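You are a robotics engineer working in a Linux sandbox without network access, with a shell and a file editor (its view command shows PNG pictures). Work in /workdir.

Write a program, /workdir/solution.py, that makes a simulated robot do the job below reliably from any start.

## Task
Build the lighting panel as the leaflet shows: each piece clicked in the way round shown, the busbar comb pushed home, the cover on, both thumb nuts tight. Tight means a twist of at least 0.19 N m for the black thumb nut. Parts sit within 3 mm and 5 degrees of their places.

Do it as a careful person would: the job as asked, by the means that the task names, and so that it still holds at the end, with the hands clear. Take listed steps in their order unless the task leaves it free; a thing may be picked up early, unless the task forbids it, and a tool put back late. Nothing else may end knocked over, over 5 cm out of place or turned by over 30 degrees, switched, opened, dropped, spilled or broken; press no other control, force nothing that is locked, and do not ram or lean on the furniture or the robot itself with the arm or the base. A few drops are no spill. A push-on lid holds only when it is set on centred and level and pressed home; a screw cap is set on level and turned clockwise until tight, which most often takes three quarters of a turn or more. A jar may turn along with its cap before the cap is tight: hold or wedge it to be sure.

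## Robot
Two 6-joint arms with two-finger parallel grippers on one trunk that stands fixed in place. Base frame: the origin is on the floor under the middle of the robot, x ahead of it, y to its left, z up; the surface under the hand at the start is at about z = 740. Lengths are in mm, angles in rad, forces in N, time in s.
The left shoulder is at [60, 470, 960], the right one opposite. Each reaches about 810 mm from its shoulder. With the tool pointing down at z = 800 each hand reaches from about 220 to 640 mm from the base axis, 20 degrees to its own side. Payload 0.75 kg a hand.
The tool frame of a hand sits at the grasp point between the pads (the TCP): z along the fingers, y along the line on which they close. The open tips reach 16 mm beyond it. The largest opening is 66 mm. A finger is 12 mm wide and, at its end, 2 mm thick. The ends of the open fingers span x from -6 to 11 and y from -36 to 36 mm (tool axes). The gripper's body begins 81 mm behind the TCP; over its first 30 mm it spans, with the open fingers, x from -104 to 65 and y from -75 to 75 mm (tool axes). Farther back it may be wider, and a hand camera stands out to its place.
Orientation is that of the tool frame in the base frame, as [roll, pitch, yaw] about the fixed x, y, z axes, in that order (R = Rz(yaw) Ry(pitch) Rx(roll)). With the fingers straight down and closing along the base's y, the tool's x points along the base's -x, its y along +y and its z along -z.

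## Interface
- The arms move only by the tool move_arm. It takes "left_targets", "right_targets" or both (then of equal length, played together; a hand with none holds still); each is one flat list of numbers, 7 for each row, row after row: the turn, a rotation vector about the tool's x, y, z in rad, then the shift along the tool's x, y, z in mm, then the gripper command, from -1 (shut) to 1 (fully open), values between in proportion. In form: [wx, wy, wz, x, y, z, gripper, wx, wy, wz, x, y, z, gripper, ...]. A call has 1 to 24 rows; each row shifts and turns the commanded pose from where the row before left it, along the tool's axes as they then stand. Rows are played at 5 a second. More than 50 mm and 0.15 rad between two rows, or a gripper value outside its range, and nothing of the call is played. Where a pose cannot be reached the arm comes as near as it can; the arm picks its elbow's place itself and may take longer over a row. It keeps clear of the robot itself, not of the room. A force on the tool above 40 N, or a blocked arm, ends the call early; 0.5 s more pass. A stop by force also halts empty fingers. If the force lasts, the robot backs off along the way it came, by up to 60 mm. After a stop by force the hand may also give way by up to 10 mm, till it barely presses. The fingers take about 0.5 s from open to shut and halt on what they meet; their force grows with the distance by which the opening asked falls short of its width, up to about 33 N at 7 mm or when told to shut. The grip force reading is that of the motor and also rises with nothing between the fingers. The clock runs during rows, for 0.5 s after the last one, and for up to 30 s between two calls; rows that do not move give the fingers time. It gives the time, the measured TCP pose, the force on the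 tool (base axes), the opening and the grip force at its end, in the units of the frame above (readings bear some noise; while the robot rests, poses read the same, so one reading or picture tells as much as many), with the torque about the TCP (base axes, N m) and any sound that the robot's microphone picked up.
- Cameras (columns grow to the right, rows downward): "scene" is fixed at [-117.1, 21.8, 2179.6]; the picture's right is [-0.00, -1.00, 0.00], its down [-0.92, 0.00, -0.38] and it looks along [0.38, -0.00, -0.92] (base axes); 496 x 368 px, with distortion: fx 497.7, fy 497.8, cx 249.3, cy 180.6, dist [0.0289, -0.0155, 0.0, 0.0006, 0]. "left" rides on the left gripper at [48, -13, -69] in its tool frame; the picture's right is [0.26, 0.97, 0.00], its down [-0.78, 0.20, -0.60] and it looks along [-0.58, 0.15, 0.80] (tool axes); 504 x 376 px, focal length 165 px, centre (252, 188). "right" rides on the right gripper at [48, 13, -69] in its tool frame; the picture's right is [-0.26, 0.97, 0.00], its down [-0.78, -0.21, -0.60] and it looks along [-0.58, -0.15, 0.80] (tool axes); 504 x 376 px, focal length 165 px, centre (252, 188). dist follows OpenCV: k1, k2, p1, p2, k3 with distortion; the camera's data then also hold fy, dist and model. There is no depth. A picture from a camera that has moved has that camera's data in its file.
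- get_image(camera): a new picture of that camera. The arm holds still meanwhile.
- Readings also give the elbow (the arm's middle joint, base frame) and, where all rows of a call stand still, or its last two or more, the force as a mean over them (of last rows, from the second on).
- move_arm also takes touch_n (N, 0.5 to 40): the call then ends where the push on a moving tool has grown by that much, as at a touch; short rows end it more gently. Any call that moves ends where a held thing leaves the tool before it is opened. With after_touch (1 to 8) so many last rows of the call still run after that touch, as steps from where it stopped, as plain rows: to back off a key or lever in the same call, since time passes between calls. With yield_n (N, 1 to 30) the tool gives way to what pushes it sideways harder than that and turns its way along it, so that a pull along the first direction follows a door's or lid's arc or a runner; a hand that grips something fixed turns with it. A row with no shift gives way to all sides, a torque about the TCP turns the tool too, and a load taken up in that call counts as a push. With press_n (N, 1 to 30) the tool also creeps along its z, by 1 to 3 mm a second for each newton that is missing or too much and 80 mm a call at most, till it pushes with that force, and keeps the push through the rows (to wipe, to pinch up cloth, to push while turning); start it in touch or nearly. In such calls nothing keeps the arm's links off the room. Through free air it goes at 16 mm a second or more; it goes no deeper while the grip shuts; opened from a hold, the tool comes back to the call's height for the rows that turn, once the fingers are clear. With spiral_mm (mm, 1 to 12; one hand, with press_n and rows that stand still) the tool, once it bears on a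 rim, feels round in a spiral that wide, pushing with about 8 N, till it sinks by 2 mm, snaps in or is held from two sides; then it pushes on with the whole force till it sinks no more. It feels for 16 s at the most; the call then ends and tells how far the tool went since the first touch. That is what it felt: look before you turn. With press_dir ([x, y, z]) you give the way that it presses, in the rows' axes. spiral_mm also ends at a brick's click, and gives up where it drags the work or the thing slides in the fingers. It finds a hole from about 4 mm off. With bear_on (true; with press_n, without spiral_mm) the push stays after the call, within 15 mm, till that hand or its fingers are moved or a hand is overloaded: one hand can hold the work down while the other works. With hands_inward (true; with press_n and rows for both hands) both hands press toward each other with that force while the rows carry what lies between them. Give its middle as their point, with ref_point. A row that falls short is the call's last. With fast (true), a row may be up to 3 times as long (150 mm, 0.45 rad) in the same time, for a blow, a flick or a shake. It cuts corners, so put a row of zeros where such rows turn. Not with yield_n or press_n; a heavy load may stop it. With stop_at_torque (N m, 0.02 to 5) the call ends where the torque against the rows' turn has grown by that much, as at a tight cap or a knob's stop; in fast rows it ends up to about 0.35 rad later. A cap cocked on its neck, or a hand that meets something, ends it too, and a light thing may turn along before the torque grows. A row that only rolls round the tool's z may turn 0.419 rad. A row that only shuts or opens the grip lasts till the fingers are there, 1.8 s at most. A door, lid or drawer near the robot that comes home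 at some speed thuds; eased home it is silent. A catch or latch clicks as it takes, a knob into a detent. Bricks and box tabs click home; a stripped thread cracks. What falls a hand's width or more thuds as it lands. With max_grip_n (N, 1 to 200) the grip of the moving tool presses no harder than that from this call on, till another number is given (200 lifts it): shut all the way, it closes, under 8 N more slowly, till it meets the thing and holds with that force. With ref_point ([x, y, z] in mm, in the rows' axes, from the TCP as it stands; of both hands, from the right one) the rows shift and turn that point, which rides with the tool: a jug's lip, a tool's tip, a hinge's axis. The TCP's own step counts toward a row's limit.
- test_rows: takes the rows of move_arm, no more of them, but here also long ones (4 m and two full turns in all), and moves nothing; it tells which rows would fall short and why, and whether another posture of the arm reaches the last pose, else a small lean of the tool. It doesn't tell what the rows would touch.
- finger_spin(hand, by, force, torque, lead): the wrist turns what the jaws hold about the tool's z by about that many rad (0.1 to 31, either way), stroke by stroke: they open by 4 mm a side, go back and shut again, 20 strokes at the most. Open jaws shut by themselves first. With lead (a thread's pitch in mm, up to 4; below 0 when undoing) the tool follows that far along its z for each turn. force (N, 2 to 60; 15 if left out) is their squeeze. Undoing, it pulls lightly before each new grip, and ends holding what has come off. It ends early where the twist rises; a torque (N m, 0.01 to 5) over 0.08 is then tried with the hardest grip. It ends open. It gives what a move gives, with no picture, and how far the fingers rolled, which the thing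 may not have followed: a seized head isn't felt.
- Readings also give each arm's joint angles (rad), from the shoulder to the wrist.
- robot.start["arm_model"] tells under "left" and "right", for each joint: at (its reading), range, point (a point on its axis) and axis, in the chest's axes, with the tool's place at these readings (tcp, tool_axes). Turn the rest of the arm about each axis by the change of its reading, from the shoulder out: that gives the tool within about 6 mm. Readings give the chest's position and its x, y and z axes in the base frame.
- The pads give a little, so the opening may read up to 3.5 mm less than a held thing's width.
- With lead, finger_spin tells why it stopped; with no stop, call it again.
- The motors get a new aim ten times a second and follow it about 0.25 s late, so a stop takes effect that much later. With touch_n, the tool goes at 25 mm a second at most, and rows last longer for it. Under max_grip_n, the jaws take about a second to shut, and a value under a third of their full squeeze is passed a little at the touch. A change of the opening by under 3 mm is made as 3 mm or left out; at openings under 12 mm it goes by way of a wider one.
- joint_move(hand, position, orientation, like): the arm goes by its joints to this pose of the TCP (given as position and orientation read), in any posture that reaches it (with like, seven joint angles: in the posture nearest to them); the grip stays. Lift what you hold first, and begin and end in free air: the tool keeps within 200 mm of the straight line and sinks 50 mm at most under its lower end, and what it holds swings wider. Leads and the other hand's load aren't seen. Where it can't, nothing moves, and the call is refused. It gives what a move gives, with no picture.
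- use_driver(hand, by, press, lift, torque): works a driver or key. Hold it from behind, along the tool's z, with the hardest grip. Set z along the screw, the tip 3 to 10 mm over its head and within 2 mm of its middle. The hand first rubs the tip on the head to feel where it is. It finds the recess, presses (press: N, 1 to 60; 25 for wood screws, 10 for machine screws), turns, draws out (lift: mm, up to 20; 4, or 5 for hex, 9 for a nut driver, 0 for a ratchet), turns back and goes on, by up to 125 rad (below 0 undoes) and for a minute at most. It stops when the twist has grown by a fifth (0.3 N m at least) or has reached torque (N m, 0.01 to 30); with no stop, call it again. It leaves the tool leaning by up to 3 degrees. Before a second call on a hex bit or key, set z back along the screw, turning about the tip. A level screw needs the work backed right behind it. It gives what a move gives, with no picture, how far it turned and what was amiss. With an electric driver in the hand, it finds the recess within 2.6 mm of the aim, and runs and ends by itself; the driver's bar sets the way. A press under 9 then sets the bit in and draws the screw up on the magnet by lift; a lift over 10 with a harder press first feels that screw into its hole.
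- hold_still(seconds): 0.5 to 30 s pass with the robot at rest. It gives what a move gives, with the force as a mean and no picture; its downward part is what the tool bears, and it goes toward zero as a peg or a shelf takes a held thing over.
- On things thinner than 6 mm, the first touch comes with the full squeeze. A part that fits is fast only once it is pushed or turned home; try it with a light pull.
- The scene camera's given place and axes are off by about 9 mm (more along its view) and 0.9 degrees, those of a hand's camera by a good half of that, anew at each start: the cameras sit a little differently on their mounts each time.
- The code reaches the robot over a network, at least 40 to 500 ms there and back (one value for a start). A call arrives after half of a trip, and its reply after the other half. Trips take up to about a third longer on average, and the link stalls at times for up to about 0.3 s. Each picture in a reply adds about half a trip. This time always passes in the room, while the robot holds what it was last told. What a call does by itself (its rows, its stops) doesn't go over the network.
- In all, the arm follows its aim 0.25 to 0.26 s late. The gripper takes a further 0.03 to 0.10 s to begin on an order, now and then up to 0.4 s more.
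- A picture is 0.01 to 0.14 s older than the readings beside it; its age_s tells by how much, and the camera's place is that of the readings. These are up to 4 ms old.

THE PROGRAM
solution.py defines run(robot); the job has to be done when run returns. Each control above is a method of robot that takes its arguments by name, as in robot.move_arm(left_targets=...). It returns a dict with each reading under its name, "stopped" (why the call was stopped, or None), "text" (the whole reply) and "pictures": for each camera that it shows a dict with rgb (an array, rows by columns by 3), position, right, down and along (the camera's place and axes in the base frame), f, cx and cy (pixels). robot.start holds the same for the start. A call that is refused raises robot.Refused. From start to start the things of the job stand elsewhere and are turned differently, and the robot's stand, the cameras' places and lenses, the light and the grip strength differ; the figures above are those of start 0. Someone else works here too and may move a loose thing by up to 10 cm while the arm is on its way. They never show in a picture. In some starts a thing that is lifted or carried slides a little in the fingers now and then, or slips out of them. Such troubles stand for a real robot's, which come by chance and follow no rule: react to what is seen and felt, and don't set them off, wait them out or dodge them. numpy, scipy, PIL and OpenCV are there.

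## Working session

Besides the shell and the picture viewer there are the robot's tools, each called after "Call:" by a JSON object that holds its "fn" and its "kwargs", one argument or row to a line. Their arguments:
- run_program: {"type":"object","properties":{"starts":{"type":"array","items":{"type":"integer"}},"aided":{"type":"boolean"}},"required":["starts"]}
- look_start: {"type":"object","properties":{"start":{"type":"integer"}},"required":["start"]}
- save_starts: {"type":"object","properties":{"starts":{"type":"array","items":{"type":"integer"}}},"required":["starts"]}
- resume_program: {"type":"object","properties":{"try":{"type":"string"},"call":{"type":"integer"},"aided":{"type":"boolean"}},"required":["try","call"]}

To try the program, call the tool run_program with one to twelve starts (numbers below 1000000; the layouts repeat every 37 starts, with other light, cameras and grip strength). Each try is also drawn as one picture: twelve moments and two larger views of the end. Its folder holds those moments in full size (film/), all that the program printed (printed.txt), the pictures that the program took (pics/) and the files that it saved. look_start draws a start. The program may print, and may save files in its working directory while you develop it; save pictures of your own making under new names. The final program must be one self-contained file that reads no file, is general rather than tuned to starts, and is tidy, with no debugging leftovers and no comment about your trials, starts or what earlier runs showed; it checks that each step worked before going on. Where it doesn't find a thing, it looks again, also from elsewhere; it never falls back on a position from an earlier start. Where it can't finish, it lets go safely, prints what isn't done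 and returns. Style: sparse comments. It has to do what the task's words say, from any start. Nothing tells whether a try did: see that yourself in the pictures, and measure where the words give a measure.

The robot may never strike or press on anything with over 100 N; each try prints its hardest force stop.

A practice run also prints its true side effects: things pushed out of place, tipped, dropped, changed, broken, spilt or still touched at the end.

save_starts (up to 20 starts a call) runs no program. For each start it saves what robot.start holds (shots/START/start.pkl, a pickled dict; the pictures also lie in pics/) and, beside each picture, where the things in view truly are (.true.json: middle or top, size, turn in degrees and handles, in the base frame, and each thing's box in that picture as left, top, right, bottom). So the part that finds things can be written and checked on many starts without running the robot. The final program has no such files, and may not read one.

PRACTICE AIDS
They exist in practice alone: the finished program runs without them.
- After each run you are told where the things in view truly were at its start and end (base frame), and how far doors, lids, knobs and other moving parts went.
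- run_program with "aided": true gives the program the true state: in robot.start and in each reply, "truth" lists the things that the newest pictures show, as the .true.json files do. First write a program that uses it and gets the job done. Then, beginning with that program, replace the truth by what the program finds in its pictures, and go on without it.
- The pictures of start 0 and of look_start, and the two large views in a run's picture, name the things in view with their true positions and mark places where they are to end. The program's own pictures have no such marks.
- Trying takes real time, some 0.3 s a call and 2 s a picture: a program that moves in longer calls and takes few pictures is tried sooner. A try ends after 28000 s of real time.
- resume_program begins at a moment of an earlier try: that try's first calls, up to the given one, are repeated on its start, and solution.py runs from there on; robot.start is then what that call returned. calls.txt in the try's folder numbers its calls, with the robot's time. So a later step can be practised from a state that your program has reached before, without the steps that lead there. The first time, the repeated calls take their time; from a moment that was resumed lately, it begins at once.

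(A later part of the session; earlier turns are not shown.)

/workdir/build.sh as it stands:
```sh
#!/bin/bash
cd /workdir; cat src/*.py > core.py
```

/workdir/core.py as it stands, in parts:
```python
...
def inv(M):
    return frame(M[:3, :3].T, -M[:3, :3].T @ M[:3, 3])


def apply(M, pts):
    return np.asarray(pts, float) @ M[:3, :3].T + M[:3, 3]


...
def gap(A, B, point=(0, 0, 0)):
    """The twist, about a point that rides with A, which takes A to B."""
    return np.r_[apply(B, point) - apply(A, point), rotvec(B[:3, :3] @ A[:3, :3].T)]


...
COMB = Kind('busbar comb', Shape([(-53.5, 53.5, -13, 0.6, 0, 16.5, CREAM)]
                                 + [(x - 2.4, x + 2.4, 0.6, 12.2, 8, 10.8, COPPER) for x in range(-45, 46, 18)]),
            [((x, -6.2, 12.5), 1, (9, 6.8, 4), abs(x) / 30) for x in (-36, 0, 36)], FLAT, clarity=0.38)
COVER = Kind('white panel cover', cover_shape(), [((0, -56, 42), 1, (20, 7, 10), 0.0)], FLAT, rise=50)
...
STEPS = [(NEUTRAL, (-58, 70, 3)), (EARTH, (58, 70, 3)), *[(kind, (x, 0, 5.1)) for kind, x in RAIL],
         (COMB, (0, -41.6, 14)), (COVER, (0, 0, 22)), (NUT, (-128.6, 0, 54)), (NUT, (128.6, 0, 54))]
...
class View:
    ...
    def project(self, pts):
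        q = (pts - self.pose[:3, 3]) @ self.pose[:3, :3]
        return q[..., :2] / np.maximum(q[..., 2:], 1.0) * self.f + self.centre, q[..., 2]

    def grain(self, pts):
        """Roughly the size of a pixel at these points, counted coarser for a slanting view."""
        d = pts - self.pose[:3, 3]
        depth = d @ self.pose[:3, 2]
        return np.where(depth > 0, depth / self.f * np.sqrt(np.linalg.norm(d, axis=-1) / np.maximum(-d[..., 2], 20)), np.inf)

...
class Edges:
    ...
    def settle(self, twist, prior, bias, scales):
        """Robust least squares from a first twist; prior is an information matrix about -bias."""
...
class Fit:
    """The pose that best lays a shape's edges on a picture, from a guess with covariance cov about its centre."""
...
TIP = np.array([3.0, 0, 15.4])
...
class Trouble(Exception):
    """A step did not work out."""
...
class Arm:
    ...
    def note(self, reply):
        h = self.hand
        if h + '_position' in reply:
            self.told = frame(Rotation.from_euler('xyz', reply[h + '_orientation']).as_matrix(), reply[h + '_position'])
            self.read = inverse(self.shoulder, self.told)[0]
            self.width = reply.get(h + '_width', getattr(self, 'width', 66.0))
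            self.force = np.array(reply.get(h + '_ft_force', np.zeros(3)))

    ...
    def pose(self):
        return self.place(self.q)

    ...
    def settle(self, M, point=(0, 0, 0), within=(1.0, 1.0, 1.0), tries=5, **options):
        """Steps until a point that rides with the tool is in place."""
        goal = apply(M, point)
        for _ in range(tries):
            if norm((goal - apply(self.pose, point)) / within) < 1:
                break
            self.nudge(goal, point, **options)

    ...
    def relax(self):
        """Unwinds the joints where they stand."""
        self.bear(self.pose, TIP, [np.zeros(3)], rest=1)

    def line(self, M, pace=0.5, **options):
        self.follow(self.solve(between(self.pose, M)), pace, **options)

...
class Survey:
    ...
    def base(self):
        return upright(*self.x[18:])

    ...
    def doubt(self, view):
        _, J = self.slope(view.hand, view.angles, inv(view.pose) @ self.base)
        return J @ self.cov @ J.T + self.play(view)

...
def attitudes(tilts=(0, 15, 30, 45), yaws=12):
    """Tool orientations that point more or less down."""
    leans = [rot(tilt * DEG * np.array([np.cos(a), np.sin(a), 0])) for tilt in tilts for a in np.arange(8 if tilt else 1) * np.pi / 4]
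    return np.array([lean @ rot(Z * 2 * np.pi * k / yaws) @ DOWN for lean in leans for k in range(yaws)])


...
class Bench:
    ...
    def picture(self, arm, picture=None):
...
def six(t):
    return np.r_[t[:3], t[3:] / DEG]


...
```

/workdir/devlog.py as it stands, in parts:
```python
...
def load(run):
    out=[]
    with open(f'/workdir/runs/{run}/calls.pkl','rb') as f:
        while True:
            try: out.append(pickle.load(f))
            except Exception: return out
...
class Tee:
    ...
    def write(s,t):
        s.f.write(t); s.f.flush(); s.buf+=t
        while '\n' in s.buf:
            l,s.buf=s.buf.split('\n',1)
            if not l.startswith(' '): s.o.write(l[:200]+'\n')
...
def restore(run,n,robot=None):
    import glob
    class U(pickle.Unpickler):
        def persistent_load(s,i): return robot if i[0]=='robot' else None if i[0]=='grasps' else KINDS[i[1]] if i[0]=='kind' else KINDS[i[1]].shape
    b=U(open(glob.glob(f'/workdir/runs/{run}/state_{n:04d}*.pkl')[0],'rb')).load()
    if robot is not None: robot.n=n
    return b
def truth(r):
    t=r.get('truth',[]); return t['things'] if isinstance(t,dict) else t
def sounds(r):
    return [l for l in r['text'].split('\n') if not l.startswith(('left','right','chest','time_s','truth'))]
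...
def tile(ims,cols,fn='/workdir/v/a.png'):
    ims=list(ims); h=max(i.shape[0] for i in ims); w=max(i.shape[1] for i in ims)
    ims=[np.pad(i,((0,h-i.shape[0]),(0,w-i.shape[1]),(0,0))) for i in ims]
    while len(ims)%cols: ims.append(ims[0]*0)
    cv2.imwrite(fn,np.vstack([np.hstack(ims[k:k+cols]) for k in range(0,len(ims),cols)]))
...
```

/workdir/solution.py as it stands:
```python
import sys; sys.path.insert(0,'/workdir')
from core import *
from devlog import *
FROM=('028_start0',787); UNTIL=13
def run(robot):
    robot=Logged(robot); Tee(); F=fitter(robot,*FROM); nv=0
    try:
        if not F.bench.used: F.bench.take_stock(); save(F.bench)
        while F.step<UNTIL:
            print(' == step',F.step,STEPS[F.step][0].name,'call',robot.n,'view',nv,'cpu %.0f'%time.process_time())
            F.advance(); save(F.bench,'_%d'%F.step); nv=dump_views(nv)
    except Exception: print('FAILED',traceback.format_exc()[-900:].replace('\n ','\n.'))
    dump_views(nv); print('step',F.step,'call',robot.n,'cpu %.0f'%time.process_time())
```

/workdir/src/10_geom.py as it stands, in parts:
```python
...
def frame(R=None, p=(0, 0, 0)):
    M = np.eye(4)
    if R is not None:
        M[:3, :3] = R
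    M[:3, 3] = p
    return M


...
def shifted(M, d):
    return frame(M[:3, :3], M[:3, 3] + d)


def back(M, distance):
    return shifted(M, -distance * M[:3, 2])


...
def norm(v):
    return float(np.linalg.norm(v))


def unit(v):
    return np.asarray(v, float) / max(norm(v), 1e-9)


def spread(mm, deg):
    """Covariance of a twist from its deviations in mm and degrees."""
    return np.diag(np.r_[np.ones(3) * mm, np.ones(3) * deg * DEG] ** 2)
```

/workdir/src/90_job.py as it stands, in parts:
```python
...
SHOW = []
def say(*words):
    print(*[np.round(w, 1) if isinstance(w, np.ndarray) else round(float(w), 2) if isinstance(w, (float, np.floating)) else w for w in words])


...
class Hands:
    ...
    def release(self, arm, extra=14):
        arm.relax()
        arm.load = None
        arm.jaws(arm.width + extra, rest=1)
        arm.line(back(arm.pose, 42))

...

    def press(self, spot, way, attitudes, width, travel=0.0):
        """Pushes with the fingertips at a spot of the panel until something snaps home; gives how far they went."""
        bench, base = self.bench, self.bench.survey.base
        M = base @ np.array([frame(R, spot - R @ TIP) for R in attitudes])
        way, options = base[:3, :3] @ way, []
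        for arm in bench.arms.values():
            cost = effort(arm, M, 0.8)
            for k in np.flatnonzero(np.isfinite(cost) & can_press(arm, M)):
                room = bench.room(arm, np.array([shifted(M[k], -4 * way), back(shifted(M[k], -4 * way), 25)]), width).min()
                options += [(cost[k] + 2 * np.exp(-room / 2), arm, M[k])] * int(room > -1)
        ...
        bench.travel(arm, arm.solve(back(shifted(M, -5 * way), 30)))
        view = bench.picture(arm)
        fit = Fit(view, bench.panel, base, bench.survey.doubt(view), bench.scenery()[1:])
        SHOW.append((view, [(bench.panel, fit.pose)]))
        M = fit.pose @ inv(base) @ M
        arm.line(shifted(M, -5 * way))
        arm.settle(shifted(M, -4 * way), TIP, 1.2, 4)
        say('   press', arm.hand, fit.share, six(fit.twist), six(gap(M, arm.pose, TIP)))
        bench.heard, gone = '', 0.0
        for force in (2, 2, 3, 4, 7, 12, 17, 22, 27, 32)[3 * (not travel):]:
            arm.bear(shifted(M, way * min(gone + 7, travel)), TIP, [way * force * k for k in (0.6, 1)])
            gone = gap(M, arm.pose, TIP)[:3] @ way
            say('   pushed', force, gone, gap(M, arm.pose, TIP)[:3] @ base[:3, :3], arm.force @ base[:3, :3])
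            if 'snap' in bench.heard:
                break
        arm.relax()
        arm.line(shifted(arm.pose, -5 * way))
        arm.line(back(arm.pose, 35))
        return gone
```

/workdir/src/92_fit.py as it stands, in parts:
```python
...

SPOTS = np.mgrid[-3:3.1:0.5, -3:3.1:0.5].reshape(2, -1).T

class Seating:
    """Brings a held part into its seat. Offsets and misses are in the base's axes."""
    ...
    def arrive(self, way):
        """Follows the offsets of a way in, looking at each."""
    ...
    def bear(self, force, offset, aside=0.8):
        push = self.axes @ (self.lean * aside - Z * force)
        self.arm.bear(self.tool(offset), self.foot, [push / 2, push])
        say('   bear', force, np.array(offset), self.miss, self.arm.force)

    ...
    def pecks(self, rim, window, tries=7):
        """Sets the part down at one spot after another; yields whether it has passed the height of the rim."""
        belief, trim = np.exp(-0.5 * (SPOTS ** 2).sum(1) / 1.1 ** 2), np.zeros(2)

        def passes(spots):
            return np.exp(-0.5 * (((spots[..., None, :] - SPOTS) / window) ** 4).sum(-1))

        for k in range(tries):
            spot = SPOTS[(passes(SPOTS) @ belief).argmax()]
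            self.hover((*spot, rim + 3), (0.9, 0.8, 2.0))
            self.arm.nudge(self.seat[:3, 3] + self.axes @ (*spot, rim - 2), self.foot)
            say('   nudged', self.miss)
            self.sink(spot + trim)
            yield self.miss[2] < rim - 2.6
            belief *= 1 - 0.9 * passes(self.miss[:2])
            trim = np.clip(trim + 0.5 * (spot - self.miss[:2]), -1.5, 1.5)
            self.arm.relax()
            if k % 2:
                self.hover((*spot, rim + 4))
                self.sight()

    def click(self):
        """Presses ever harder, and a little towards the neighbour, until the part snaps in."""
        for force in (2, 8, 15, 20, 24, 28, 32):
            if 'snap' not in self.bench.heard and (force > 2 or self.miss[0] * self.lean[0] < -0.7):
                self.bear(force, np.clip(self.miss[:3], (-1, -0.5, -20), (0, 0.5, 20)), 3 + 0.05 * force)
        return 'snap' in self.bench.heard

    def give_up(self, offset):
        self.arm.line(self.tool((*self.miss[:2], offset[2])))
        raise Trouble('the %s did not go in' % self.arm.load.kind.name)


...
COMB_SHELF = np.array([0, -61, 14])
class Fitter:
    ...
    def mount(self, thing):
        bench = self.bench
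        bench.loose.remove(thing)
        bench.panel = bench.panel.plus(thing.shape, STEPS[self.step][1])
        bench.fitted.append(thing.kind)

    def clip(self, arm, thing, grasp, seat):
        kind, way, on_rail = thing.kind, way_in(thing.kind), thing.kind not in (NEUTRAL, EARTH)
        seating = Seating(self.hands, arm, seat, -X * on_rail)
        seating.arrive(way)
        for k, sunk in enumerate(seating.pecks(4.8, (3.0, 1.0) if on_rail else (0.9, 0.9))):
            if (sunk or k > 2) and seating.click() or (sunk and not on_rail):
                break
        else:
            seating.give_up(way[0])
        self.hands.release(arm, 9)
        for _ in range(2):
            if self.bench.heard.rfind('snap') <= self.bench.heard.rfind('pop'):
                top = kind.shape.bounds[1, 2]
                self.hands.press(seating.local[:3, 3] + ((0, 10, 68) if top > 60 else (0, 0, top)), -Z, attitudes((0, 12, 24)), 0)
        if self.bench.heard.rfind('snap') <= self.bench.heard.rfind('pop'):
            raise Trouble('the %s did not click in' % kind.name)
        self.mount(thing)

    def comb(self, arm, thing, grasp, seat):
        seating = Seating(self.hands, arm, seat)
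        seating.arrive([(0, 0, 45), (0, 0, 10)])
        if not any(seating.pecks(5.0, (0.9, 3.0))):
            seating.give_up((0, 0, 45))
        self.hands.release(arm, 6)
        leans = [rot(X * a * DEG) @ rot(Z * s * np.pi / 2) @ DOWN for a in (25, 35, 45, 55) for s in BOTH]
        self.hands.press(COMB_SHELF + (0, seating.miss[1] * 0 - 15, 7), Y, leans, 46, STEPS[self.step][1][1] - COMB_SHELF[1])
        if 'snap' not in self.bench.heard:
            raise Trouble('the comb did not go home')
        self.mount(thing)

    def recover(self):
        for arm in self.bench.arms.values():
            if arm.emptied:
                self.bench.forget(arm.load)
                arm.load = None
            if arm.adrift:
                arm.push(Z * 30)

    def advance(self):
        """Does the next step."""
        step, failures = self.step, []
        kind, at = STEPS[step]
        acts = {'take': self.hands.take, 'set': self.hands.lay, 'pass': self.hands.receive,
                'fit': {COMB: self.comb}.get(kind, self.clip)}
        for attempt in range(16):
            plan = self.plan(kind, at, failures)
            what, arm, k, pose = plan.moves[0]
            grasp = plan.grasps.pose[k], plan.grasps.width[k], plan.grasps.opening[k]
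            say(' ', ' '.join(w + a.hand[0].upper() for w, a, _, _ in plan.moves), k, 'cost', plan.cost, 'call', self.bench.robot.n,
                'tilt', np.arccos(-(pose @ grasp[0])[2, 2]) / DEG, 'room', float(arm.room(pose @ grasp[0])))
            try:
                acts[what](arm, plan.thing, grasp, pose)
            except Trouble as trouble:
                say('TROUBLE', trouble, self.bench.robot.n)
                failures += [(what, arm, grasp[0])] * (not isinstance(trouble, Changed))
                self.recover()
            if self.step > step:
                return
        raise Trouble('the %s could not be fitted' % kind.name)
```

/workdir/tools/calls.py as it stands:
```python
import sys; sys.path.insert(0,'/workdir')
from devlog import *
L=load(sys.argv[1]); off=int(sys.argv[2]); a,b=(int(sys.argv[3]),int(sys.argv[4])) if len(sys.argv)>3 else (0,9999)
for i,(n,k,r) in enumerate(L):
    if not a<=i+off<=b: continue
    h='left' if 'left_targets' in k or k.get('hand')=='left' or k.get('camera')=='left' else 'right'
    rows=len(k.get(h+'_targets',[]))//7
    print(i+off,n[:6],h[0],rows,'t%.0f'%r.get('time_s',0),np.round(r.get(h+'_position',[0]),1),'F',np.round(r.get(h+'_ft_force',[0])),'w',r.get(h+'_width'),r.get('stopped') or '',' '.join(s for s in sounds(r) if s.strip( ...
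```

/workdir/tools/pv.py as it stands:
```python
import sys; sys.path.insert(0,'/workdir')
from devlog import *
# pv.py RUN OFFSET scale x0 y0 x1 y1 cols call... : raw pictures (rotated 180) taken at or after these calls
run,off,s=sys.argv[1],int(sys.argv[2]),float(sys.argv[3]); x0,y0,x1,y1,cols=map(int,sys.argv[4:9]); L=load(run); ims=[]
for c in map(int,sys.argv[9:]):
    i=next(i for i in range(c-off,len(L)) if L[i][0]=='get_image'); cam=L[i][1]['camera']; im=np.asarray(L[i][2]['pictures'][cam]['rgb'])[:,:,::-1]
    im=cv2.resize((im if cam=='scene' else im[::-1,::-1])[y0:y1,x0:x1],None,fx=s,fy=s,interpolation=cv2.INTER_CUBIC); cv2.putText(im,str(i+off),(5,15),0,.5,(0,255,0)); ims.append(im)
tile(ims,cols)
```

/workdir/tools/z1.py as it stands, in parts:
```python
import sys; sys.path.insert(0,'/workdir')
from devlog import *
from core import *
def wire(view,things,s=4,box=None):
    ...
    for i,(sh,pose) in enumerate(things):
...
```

```bash
cd /workdir; cut -c1-150 runs/030_start0/log.txt | head -90; python tools/calls.py 030_start0 787 884 897; ls runs/030_start0
```

```text
 == step 11 black end stop call 787 view 0 cpu 0
  takeR passL setL takeR fitR 195 cost 16.27 call 787 tilt 30.0 room 4.11
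   look 0.73 0.74 1.0 [ 0.7  0.9  0.2  0.  -0.  -0.3] inf
   in [ 0.7  0.4 -0.1  0.   0.5 -0.3] width 29.4 30.2
   held 0.75 0.76 0.76 0.76 [ 0.7  0.4 -0.2  0.9 -0.1 -1.9] 29.4 inf
  passL setL takeR fitR 66 cost 9.64 call 797 tilt 49.24 room 52.42
   held 0.78 0.78 [ 0.2  0.2 -0.4 -0.  -0.2 -0.6] 29.4 inf
   in [-0.3 -0.3 -0.3  0.1  0.2 -0. ] width 50.8 51.4
   held 0.83 0.83 [-1.3 -2.7  0.5  0.8  0.   0.5] 50.8 inf
  setL takeR fitR 200 cost 5.19 call 812 tilt 10.79 room 54.16
   held 0.65 0.66 [ 0.   0.  -0.1  0.   0.  -0. ] 50.8 inf
   down 5 [-1.1  3.  -2.8 -0.6  0.1 -0.5] [-2.7  3.5  5.7]
  takeR fitR 70 cost 1.93 call 821 tilt 20.0 room 38.7
   look 0.76 0.69 1.0 [ 1.3 -1.6 -0.4  0.   0.  -0.1] inf
   in [ 0.2 -0.5  0.1  0.1  0.1  0. ] width 50.8 51.4
   held 0.62 0.64 [ 0.4 -0.1 -0.9  0.3 -0.4  0.2] 50.8 inf
  fitR 200 cost 1.03 call 832 tilt 20.43 room 61.15
   held 0.64 0.43 [ 0.  -2.  -0.7 -5.9  0.1 -0.4] 50.8 inf
   panel 0.52 [ 0.7  0.8  0.3  0.1  0.1 -0.1] miss [ 8.  -0.5 75.3  0.1 -5.8 -0.3]
   hover [ 2.5  0.  55. ] [ 3.3  0.3 55.5 -0.4 -0.5 -0.1]
   held 0.32 0.36 [ 0.3  1.8  0.1  7.1 -0.3  0.2] 50.8 inf
   panel 0.53 [ 0.3  0.8 -0.3 -0.1  0.2 -0. ] miss [-0.9  1.  55.9  0.   6.8 -0. ]
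   hover [ 1.5  0.  10. ] [ 1.3 -0.1 10.4 -0.3 -0.1 -0.1]
   held 0.39 0.29 [ 0.  0. -0.  0.  0. -0.] 50.8 inf
   panel 0.49 [ 0.3  0.8 -1.  -0.4 -0.2  0. ] miss [ 1.1 -0.3 10.6 -0.6  0.2 -0.1]
   hover [0.  0.  7.8] [ 0.6 -0.3  7.2 -0.3  0.1 -0.1]
   nudged [ 0.7  0.4  2.2 -0.2 -0.  -0.3]
   bear 1.5 [ 0.   0.  -2.8] [ 0.5  0.3 -1.1 -0.1 -0.  -0.2] [-4.  -6.   6.6]
   bear 1.5 [ 0.   0.  -6.1] [ 0.1  0.5 -1.3 -0.2  0.3 -0.1] [-0.7 -3.4 11.3]
   bear 8 [ 0.   0.5 -1.3] [ 0.2  0.3 -1.3 -0.2  0.3 -0.1] [-3.5 -6.2  9.8]
   bear 15 [ 0.   0.3 -1.3] [ 0.1  0.1 -2.7 -0.2  0.2 -0.2] [ 2.7 -1.1 17.1]
 == step 12 busbar comb call 852 view 10 cpu 4
  takeL fitL 30 cost 1.06 call 852 tilt 0.0 room 32.01
   look 0.59 0.11 1.0 [-1.   1.7 -1.1 -0.  -0.   0.3] 3897.8
   in [-0.7  0.9 -0.4  0.3  0.4 -0. ] width 12.9 13.6
   held 0.52 0.53 [ 0.1 -0.3 -0.3  0.5 -0.2  0.1] 12.9 5104.37
  fitL 56 cost 0.37 call 865 tilt 0.6 room 79.45
   held 0.49 0.49 [ 0.3 -0.  -0.4 -0.  -0.1  0. ] 12.9 6389.13
   panel 0.54 [-0.2  0.1 -1.1  0.  -0.1  0. ] miss [-1.6  1.3 46.4 -0.  -0.1 -0.4]
   hover [ 0  0 10] [ 0.2 -1.   9.9 -0.5  0.6  0.1]
   held 0.49 0.49 [-0.  -0.  -0.   0.1 -0.2  0. ] 12.9 7546.23
   panel 0.48 [-0.7  0.9 -1.  -0.1 -0.2 -0. ] miss [ 1.  -0.5  9.8 -0.4  0.8  0.2]
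   hover [0. 0. 8.] [-0.6 -0.   8.  -0.3 -0.  -0.4]
   nudged [-0.1  0.1  3.1  0.1 -0.6 -0.4]
   bear 1.5 [ 0.   0.  -1.9] [-0.6 -2.5 -0.4 -0.3 -0.  -0.7] [-3.2  2.7  4.8]
   bear 1.5 [ 0.   0.  -5.4] [ 0.3 -1.6 -0.8 -0.  -0.2 -0.6] [ 0.  -0.3  9.9]
   press left 0.58 [ 0.2  1.  -0.3 -0.1  0.2  0.1] [-4.3  0.7 -0.5 -0.2  0.2  0.2]
   pushed 2 12.96 [-4.2 13.   5. ] [-2.2 -3.5  0.5]
   pushed 2 20.95 [-1. 21.  9.] [-6.2 -6.6  3.4]
   pushed 3 21.37 [-0.4 21.4  9.1] [-3.9 -7.2  3.9]
   pushed 4 21.6 [-0.3 21.6  9.2] [-6.  -9.2  2.6]
   pushed 7 21.86 [-0.6 21.9  9.6] [ -4.6 -10.8   2.3]
   pushed 12 24.02 [-0.7 24.  11.6] [ -4.3 -16.1   2.4]
   pushed 17 24.3 [-1.  24.3 11.8] [ -2.9 -20.5   1.6]
   pushed 22 24.31 [-1.4 24.3 12. ] [ -3.  -26.2   2.7]
TROUBLE the left arm was stopped: stopped in row 5 (left hand): the arm was blocked (hand on something outside); the commanded pose is now the measure
  takeL fitL 52 cost 7.51 call 896 tilt 17.21 room 45.36
   forget busbar comb [400.8  77.9 760.7]
TROUBLE the busbar comb is not as it was 899
FAILED Traceback (most recent call last):
. File "solution.py", line 11, in run
.   F.advance(); save(F.bench,'_%d'%F.step); nv=dump_views(nv)
.   ~~~~~~~~~^^
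. File "/workdir/core.py", line 1981, in advance
.   plan = self.plan(kind, at, failures)
. File "/workdir/core.py", line 1927, in plan
.   raise Trouble('found no way to bring the %s' % kind.name)
core.Trouble: found no way to bring the busbar comb

step 12 call 949 cpu 71
884 get_im l 0 t0 [0] F [0] w None  taken
885 move_a l 8 t1782 [373.2  73.3 771.4] F [-2.  3.  3.] w 45.9  
886 move_a l 4 t1783 [373.1  73.1 769.1] F [-1.  4.  2.] w 45.9  
887 move_a l 5 t1785 [390.5  76.5 774.6] F [-4.  2.  0.] w 45.9  
888 move_a l 5 t1787 [398.7  73.4 778.9] F [-7.  6.  3.] w 45.9  
889 move_a l 5 t1788 [399.1  72.8 778.9] F [-7.  4.  4.] w 46.2  
890 move_a l 5 t1790 [399.3  72.8 779. ] F [-9.  6.  3.] w 46.2  
891 move_a l 5 t1792 [399.6  73.  779.4] F [-11.   4.   2.] w 45.9  
892 move_a l 5 t1793 [401.7  73.1 781.3] F [-16.   4.   2.] w 45.9  
893 move_a l 5 t1795 [402.   73.4 781.5] F [-20.   3.   2.] w 45.9  
894 move_a l 5 t1796 [402.   73.8 781.7] F [-26.   3.   3.] w 45.9  
895 move_a l 5 t1798 [402.3  71.8 782.4] F [-0. -1.  1.] w 45.9 stopped in row 5 (left hand): the arm was blocked (hand on something outside); the commanded pose is now the measured one stops so far: 1 stopped in row 5 (left hand): the arm was blocked (hand on something outside); the commanded pose is now the measured one
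896 move_a l 7 t1800 [401.   72.3 806. ] F [ 1. -5. -4.] w 45.9  stops so far: 1
897 joint_ l 0 t1803 [401.1  72.8 806.3] F [ 2.  0. -1.] w 45.9  stops so far: 1
calls.pkl
calls.txt
film
film.png
log.txt
pics
printed.txt
solution.py
state_0852_12.pkl
views
```

```bash
cd /workdir; python - <<'EOF'
from devlog import *
from core import *
L=load('030_start0'); b=restore('030_start0',852); a=b.arms['left']
for n in range(876,900):
    name,k,r=L[n-787]; a.note(r)
    rows=np.array(k.get('left_targets',[0]*7)).reshape(-1,7)
    for t in truth(r):
        if t['name']=='busbar comb': print(n,name,np.array(t['centre']),t['yaw'],t['tilt'],'tip',apply(inv(b.survey.base)@a.pose,TIP),rows[:,3:6].sum(0), a.read, [s for s in sounds(r) if 'hear' in s])
print({k:v for k,v in t.items()}); print([t for t in truth(L[898-787][2]) if 'comb' in t['name']])
EOF
python tools/pv.py 030_start0 787 2 0 0 504 376 2 884 898
```

```text
876 move_arm [413.  76. 771.] -90.0 0 tip [ -0.3  -67.88  33.47] [-0.57  0.01  2.25] [-0.86  0.79  1.27 -0.03  1.03  0.66] []
877 move_arm [413.  76. 766.] -90.0 1 tip [  0.01 -67.87  28.51] [ 4.67 -3.34  7.98] [-0.86  0.79  1.28 -0.04  1.    0.66] []
878 move_arm [411.  76. 762.] -91.0 0 tip [ -0.32 -70.36  24.97] [ 5.12 -1.19 12.4 ] [-0.86  0.79  1.28 -0.03  1.    0.66] []
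879 move_arm [411.  75. 762.] -91.0 0 tip [  0.54 -69.52  24.62] [ 0.25 -0.04  3.53] [-0.86  0.8   1.28 -0.03  1.    0.66] []
880 move_arm [411.  75. 762.] -91.0 0 tip [  0.34 -69.66  25.02] [ -5.23   1.72 -14.55] [-0.86  0.8   1.28 -0.03  1.    0.66] []
881 move_arm [411.  75. 762.] -91.0 0 tip [  0.15 -69.51  25.03] [0. 0. 0.] [-0.86  0.8   1.28 -0.04  1.    0.66] []
882 move_arm [411.  75. 762.] -91.0 0 tip [ -1.88 -71.18  67.59] [ -6.05   2.69 -50.32] [-0.86  0.72  1.27 -0.03  1.1   0.66] []
883 move_arm [411.  75. 762.] -91.0 0 tip [  -1.28 -100.86   44.24] [ 92.47 -30.11   9.69] [-1.19  0.63  1.79  1.15  0.74 -2.17] []
884 get_image [411.  75. 762.] -91.0 0 tip [  -1.28 -100.86   44.24] [0 0 0] [-1.19  0.63  1.79  1.15  0.74 -2.17] []
885 move_arm [412.  75. 762.] -90.0 0 tip [ -1.69 -80.06  22.9 ] [-7.19 -0.36 30.91] [-1.14  0.7   1.75  1.18  0.7  -2.18] []
886 move_arm [412.  75. 762.] -90.0 0 tip [ -1.51 -80.18  20.59] [ 3.24 -1.97 -0.22] [-1.14  0.71  1.74  1.18  0.7  -2.18] []
887 move_arm [429.  76. 762.] -89.0 0 tip [ -4.93 -62.88  26.08] [-23.41   1.84   6.07] [-1.11  0.71  1.72  1.19  0.7  -2.16] []
888 move_arm [433.  75. 762.] -90.0 0 tip [ -1.8  -54.89  30.09] [-9.91 -0.75  8.23] [-1.09  0.71  1.7   1.18  0.68 -2.12] []
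889 move_arm [433.  74. 762.] -90.0 0 tip [ -1.16 -54.48  30.12] [-3.54  0.73  0.52] [-1.09  0.71  1.7   1.19  0.68 -2.13] []
890 move_arm [433.  74. 762.] -90.0 0 tip [ -1.08 -54.24  30.25] [-3.31  1.05  0.57] [-1.09  0.71  1.7   1.19  0.68 -2.14] []
891 move_arm [433.  74. 762.] -90.0 0 tip [ -1.4  -53.99  30.63] [-8.34  4.    3.  ] [-1.09  0.71  1.7   1.18  0.69 -2.13] []
892 move_arm [433.  74. 762.] -90.0 1 tip [ -1.44 -51.82  32.67] [-12.14   7.73   6.37] [-1.09  0.71  1.7   1.19  0.69 -2.13] []
893 move_arm [433.  74. 762.] -90.0 1 tip [ -1.78 -51.55  32.83] [-12.06   7.99   6.31] [-1.09  0.71  1.7   1.19  0.69 -2.13] []
894 move_arm [433.  74. 762.] -90.0 1 tip [ -2.19 -51.54  33.06] [-11.97   8.34   6.15] [-1.09  0.71  1.7   1.19  0.69 -2.12] []
895 move_arm [433.  74. 762.] -90.0 0 tip [ -0.17 -51.24  33.8 ] [-11.87   8.8    5.89] [-1.09  0.71  1.69  1.19  0.69 -2.12] []
896 move_arm [433.  74. 762.] -90.0 0 tip [ -1.49 -53.02  56.85] [-20.38  -2.76 -21.84] [-1.09  0.65  1.7   1.12  0.72 -2.03] []
897 joint_move [433.  74. 762.] -90.0 0 tip [ -2.02 -52.93  57.16] [0 0 0] [-1.09  0.65  1.7   1.12  0.72 -2.03] []
898 move_arm [433.  74. 762.] -90.0 0 tip [ 25.83 -77.99  69.26] [-34.44 -30.7   -3.61] [-0.9   0.59  1.55 -0.02  0.64  0.41] []
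899 get_image [433.  74. 762.] -90.0 0 tip [ 25.83 -77.99  69.26] [0 0 0] [-0.9   0.59  1.55 -0.02  0.64  0.41] []
{'name': 'black thumb nut', 'centre': [555.0, -335.0, 748.0], 'size': [26.0, 26.0, 17.0], 'yaw': 175.0, 'tilt': 0, 'foot_top_z': [740.0, 757.0]}
[{'name': 'busbar comb', 'centre': [433.0, 74.0, 762.0], 'size': [107.0, 26.0, 17.0], 'yaw': -90.0, 'tilt': 0, 'foot_top_z': [754.0, 771.0]}]
```

View /workdir/v/a.png

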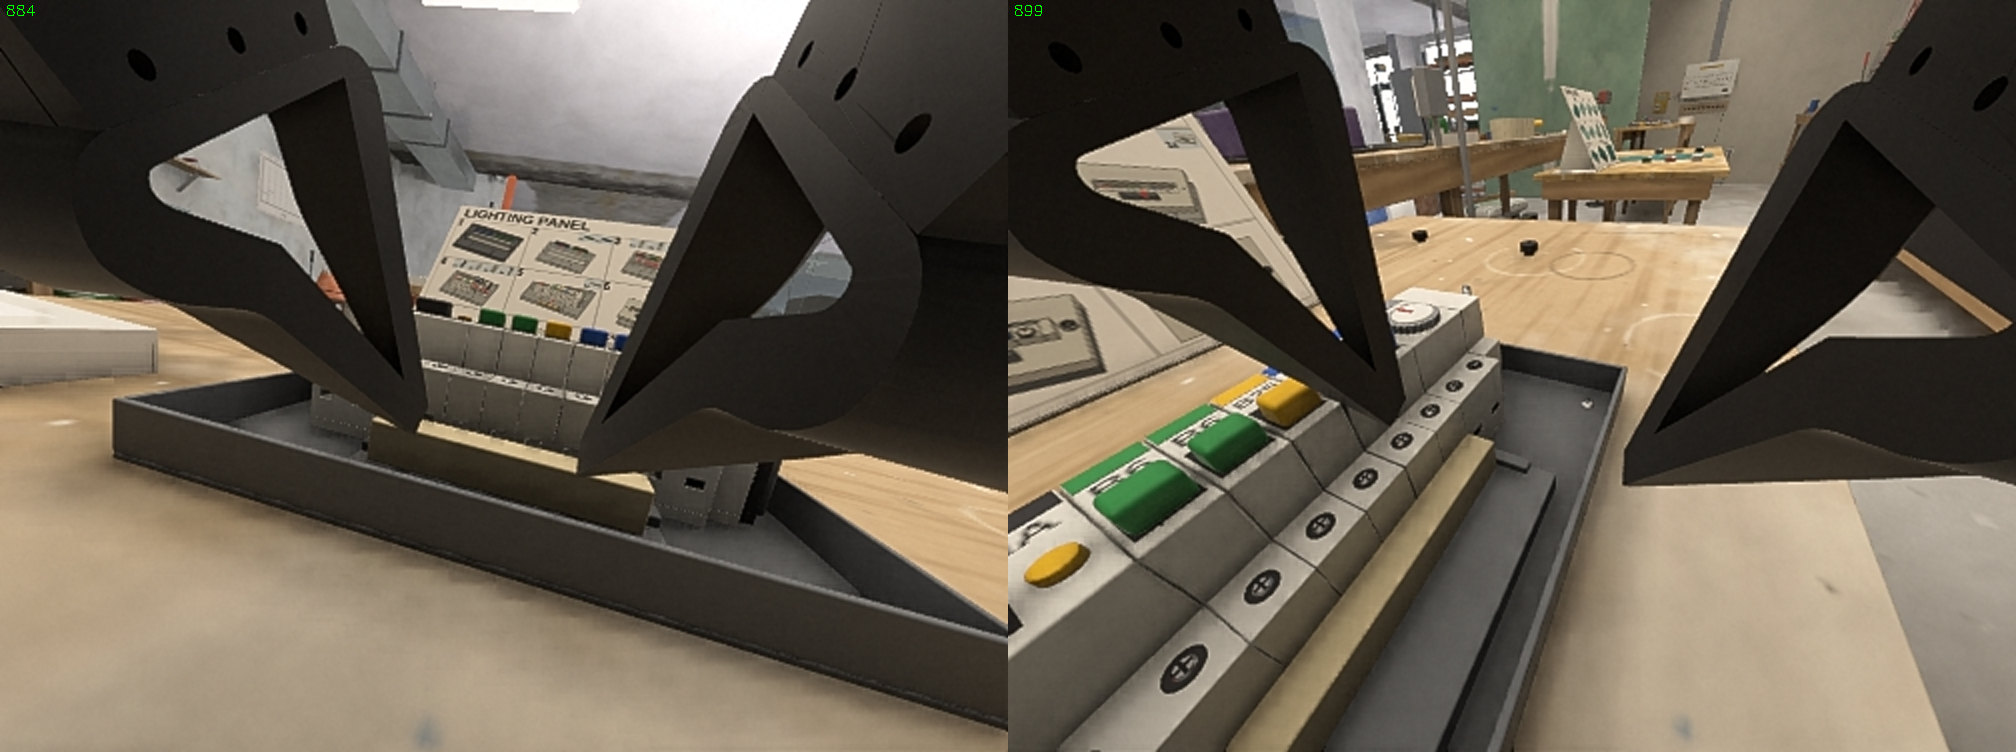

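```bash
cd /workdir; cat > tools/comb2.py <<'EOF'
from z1 import *
L=load('030_start0'); b=restore('030_start0',852); a=b.arms['left']
ims=[]
for n in range(899,950):
    if L[n-787][0]!='get_image' or L[n-787][1]['camera']!='left': continue
    a.note(L[n-788][2]); v=b.picture(a,L[n-787][2]['pictures']['left'])
    C=frame(p=(0,-41.6,14))
    if v.grain(apply(b.survey.base@C,(0,0,0)))>1.2: continue
    f=Fit(v,b.panel,b.survey.base,b.survey.doubt(v),[(COMB.shape,b.survey.base@C)])
    g=Fit(v,COMB.shape,f.pose@C,spread((1.5,1.5,.3),(.2,.2,.5)),[(b.panel,f.pose)])
    print(n,f.share,g.share,six(gap(np.eye(4),inv(f.pose)@g.pose)))
    x,y=v.project(apply(g.pose,(0,0,10)))[0].astype(int); ims.append(wire(v,[],4,(max(0,x-100),max(0,y-120),x+100,y+80)))
tile(ims[:2],2)
EOF
cd tools; python comb2.py
```

```text
899 0.6251124065886665 0.637165522188365 [  0.76 -41.58  14.    -0.01  -0.01  -0.04]
905 0.6452378065205454 0.6658638684730037 [  0.84 -41.61  13.98   0.07   0.    -0.02]
913 0.5689339260483716 0.7741764535184197 [  0.86 -41.82  14.04  -0.01  -0.01  -0.07]
923 0.5337526587846644 0.0 [  0.  -41.6  14.    0.    0.    0. ]
925 0.590280368827825 0.0 [  0.  -41.6  14.    0.    0.    0. ]
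938 0.0 0.0 [ -0.  -41.6  14.    0.    0.    0. ]
```

View /workdir/v/a.png

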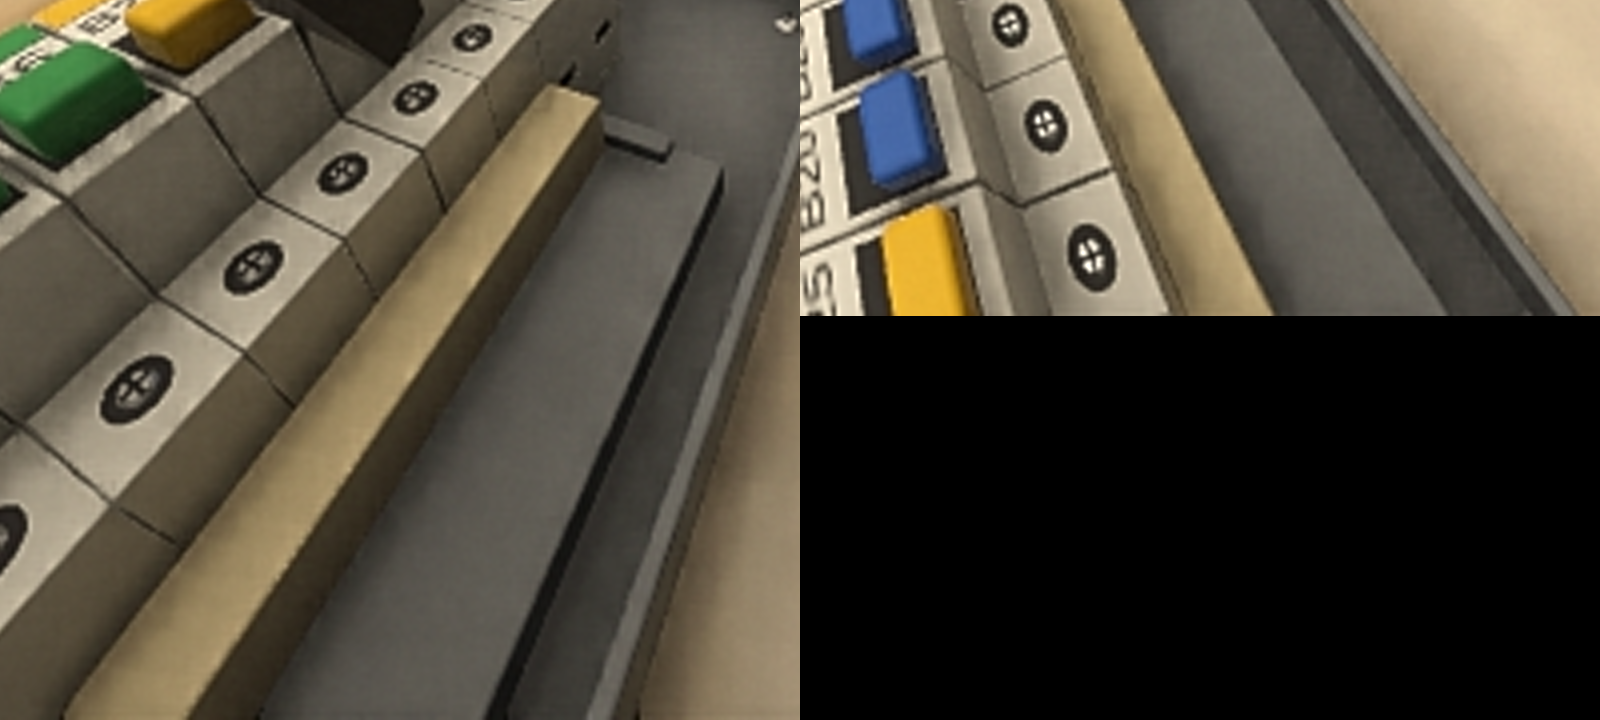

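```bash
cd /workdir; python - <<'EOF'
p='/workdir/src/90_job.py'; s=open(p).read()
s=s.replace('''    def press(self, spot, way, attitudes, width, travel=0.0):
        """Pushes with the fingertips at a spot of the panel until something snaps home; gives how far they went."""''',
'''    def press(self, spot, way, attitudes, width, forces, travel=0.0):
        """Pushes with the fingertips from a spot of the panel on, ever harder, until something snaps."""''')
a=s.index("        bench.heard, gone = '', 0.0"); b=s.index("        arm.relax()\n        arm.line(shifted(arm.pose, -5 * way))")
s=s[:a]+'''        if travel:
            M = shifted(M, way * travel)
            arm.line(M, 0.25)
            arm.settle(M, TIP, 2.0, 2)
        bench.heard = ''
        for force in forces:
            if 'snap' not in bench.heard:
                arm.bear(M, TIP, [unit(way - 0.3 * Z) * force * k for k in (0.6, 1)])
                say('   pushed', force, gap(M, arm.pose, TIP)[:3] @ base[:3, :3], arm.force @ base[:3, :3])
'''+s[b:]
s=s.replace("        arm.line(back(arm.pose, 35))\n        return gone\n","        arm.line(back(arm.pose, 35))\n        return arm\n")
open(p,'w').write(s)
p='/workdir/src/92_fit.py'; s=open(p).read()
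s=s.replace("-Z, attitudes((0, 12, 24)), 0)","-Z, attitudes((0, 12, 24)), 0, FIRM)")
s=s.replace("SPOTS = np","FIRM = (8, 15, 20, 24, 28, 32)\nSPOTS = np")
s=s.replace("for force in (2, 8, 15, 20, 24, 28, 32):","for force in (2, *FIRM):")
a=s.index("        self.hands.press(COMB_SHELF"); b=s.index("    def recover(self):")
s=s[:a]+'''        home = STEPS[self.step][1]
        arm = self.hands.press(COMB_SHELF + (0, -17, 6), Y, leans, 46, (8, 14, 20), home[1] - COMB_SHELF[1] + 3)
        miss = self.placed(arm, thing.kind, home)
        if miss is None or norm(miss[:3]) > 2:
            raise Trouble('the comb did not go home')
        self.mount(thing)

    def placed(self, arm, kind, at):
        """How far a part is seen to be from its place on the panel, in mm and degrees, or None."""
        bench = self.bench
        view, local = bench.picture(arm), frame(p=at)
        base = Fit(view, bench.panel, bench.survey.base, bench.survey.doubt(view), [(kind.shape, bench.survey.base @ local)]).pose
        fit = Fit(view, kind.shape, base @ local, spread(2.5, 1.5), [(bench.panel, base)])
        SHOW.append((view, [(kind.shape, fit.pose), (bench.panel, base)]))
        say('   placed', fit.share, six(gap(local, inv(base) @ fit.pose)))
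        return six(gap(local, inv(base) @ fit.pose)) if fit.share > 0.35 else None

    def cover(self, arm, thing, grasp, seat):
        seating = Seating(self.hands, arm, seat)
        seating.arrive([(0, 0, 50), (0, 0, 36)])
        for sunk in seating.pecks(22.0, (0.8, 0.8)):
            if seating.miss[2] < 2.5:
                break
        else:
            seating.give_up((0, 0, 50))
        self.hands.release(arm, 9)
        self.placed(arm, COVER, STEPS[self.step][1])
        self.mount(thing)

'''+s[b:]
s=s.replace("{COMB: self.comb}","{COMB: self.comb, COVER: self.cover}")
open(p,'w').write(s)
EOF
./build.sh; sed -i "s/^FROM=.*/FROM=('030_start0',852); UNTIL=14/" solution.py; python -c "import core"
```

```text
(no output)
```

Call:
{"fn": "resume_program", "kwargs": {
  "try": "030_start0",
  "call": 852,
  "aided": true
}}

```text
start 0: the program ran to its end; ended at 1846 s after 74 calls; force stops 0; side effects: none; picture: runs/031_start0/film.png
truly, at the start (base frame, mm): busbar comb middle [332.0, 77.0, 748.0], turned 89.0 degrees; white panel cover middle [408.0, 410.0, 766.0], turned -91.0 degrees; blue neutral bar middle [574.0, 322.0, 748.0], turned -150.0 degrees; green earth bar middle [698.0, 419.0, 748.0], turned -154.0 degrees; red main switch middle [504.0, -431.0, 758.0], turned 16.0 degrees; black earth leakage trip middle [407.0, -116.0, 758.0], turned -13.0 degrees; green breaker middle [367.0, -265.0, 778.0], turned -91.0 degrees; green breaker middle [597.0, -148.0, 778.0], turned -80.0 degrees; yellow breaker middle [398.0, -327.0, 778.0], turned -68.0 degrees; blue breaker middle [334.0, -210.0, 778.0], turned -81.0 degrees; blue breaker middle [521.0, -268.0, 778.0], turned -107.0 degrees; grey time switch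 middle [634.0, -293.0, 758.0], turned -170.0 degrees; white blanking piece middle [320.0, -61.0, 749.0], turned -166.0 degrees; black end stop middle [636.0, -68.0, 745.0], turned -52.0 degrees; black thumb nut middle [766.0, -360.0, 748.0], turned 75.0 degrees; black thumb nut middle [555.0, -335.0, 748.0], turned 175.0 degrees
truly, at the end (base frame, mm): white panel cover middle [475.0, 76.0, 790.0], turned -90.0 degrees; red main switch middle [475.0, 165.0, 784.0], turned -90.0 degrees; black earth leakage trip middle [475.0, 129.0, 784.0], turned -90.0 degrees; green breaker middle [475.0, 102.0, 784.0], turned -90.0 degrees; green breaker middle [475.0, 84.0, 784.0], turned -90.0 degrees; yellow breaker middle [475.0, 66.0, 784.0], turned -90.0 degrees; blue breaker middle [475.0, 30.0, 784.0], turned -90.0 degrees; grey time switch middle [475.0, 3.0, 782.0], turned -90.0 degrees; white blanking piece middle [475.0, -24.0, 779.0], turned 90.0 degrees; black thumb nut middle [766.0, -360.0, 748.0], turned 75.0 degrees; black thumb nut middle [555.0, -335.0, 748.0], turned 175.0 degrees; leaflet middle [825.0, 85.0, 873.0], turned -96.0 degrees
step 14 call 926 cpu 4
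```

```bash
cd /workdir; cut -c1-150 runs/031_start0/log.txt | tail -n +12; ls runs/031_start0; python - <<'EOF'
from devlog import *
import glob
f=sorted(glob.glob('runs/031_start0/views/*.jpg'))
tile([cv2.imread(x) for x in f[-4:]],2)
L=load('031_start0')
for i,(n,k,r) in enumerate(L):
    if 'heard' in r['text']: print(i+852,sounds(r))
EOF
```

```text
   hover [0. 0. 8.] [-0.3  0.1  8.1  0.1 -0.3 -0.2]
   nudged [-0.4 -0.2  2.4  0.5 -0.8 -0.2]
   bear 1.5 [ 0.   0.  -2.6] [-0.6 -3.  -0.3 -0.  -0.2 -0.3] [-2.8  2.8  4.3]
   press left 0.59 [ 0.6  0.4 -0.8 -0.   0.5  0. ] [-4.1  0.7 -0.2 -0.3  0.1  0.1]
   pushed 8 [ 1.  -4.  -1.8] [ -1.5 -11.5   1.9]
   pushed 14 [-0.7 -3.7 -2.5] [ -1.3 -16.7   0.7]
   pushed 20 [-1.6 -3.5 -3.4] [ -3.2 -24.6   4.6]
   placed 0.77 [-0.9 -0.5 -0.2  0.9  0.2  0. ]
 == step 13 white panel cover call 897 view 6 cpu 2
  takeL fitL 22 cost 0.28 call 897 tilt 0.0 room 33.92
   look 0.52 0.67 0.41 [-3.2  7.9 -1.7 -0.1  0.2  0.8] 5938.97
   in [-0.7  0.3 -0.  -0.3  0.5 -0.3] width 15.5 14.0
   held 0.49 0.49 [ 0.1 -0.3 -1.7 -0.6 -0.1 -0.1] 15.5 14367.99
  fitL 44 cost 0.08 call 906 tilt 0.76 room 68.08
   held 0.59 0.59 [ 0.3  0.2 -0.2  0.   0.1  0.1] 15.5 23090.26
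   panel 0.52 [ 0.1 -0.  -0.9 -0.1 -0.3 -0. ] miss [-2.1 -1.8 48.4 -0.8  0.5 -0.2]
   hover [ 0  0 36] [-0.2  0.  35.3 -1.1  1.  -0.2]
   held 0.58 0.58 [-0.  -0.1  0.   0.1  0.1 -0.1] 15.5 31720.28
   panel 0.51 [-0.   0.3 -1.4  0.1 -0.3  0. ] miss [ 0.3  0.  35.8 -1.2  0.8 -0.3]
   hover [ 0.  0. 25.] [-1.4 -1.1 23.8 -0.3  0.3 -0.3]
   nudged [ 0.2 -0.1 20.   0.1 -0.3 -0.3]
   bear 1.5 [ 0.  0. 15.] [-1.7 -0.3 12.4 -0.2  0.  -0.2] [0.  0.1 0.6]
   bear 1.5 [0.  0.  7.4] [-1.6 -0.4  5.2 -0.1 -0.1 -0.2] [ 2.2 -2.3 -1.6]
   bear 1.5 [0.  0.  0.2] [-1.7 -0.3 -0.1 -0.1 -0.1 -0.2] [ 1.6 -1.9  5.6]
   bear 1.5 [ 0.   0.  -5.1] [-1.5  0.1 -0.2  0.1 -0.1 -0.3] [ 0.2 -2.1 11.6]
   placed 0.63 [-1.6  0.1 -0.3  0.3 -0.3 -0.1]
step 14 call 926 cpu 4
calls.pkl
calls.txt
film
film.png
log.txt
pics
printed.txt
solution.py
state_0897_13.pkl
state_0926_14.pkl
views
```

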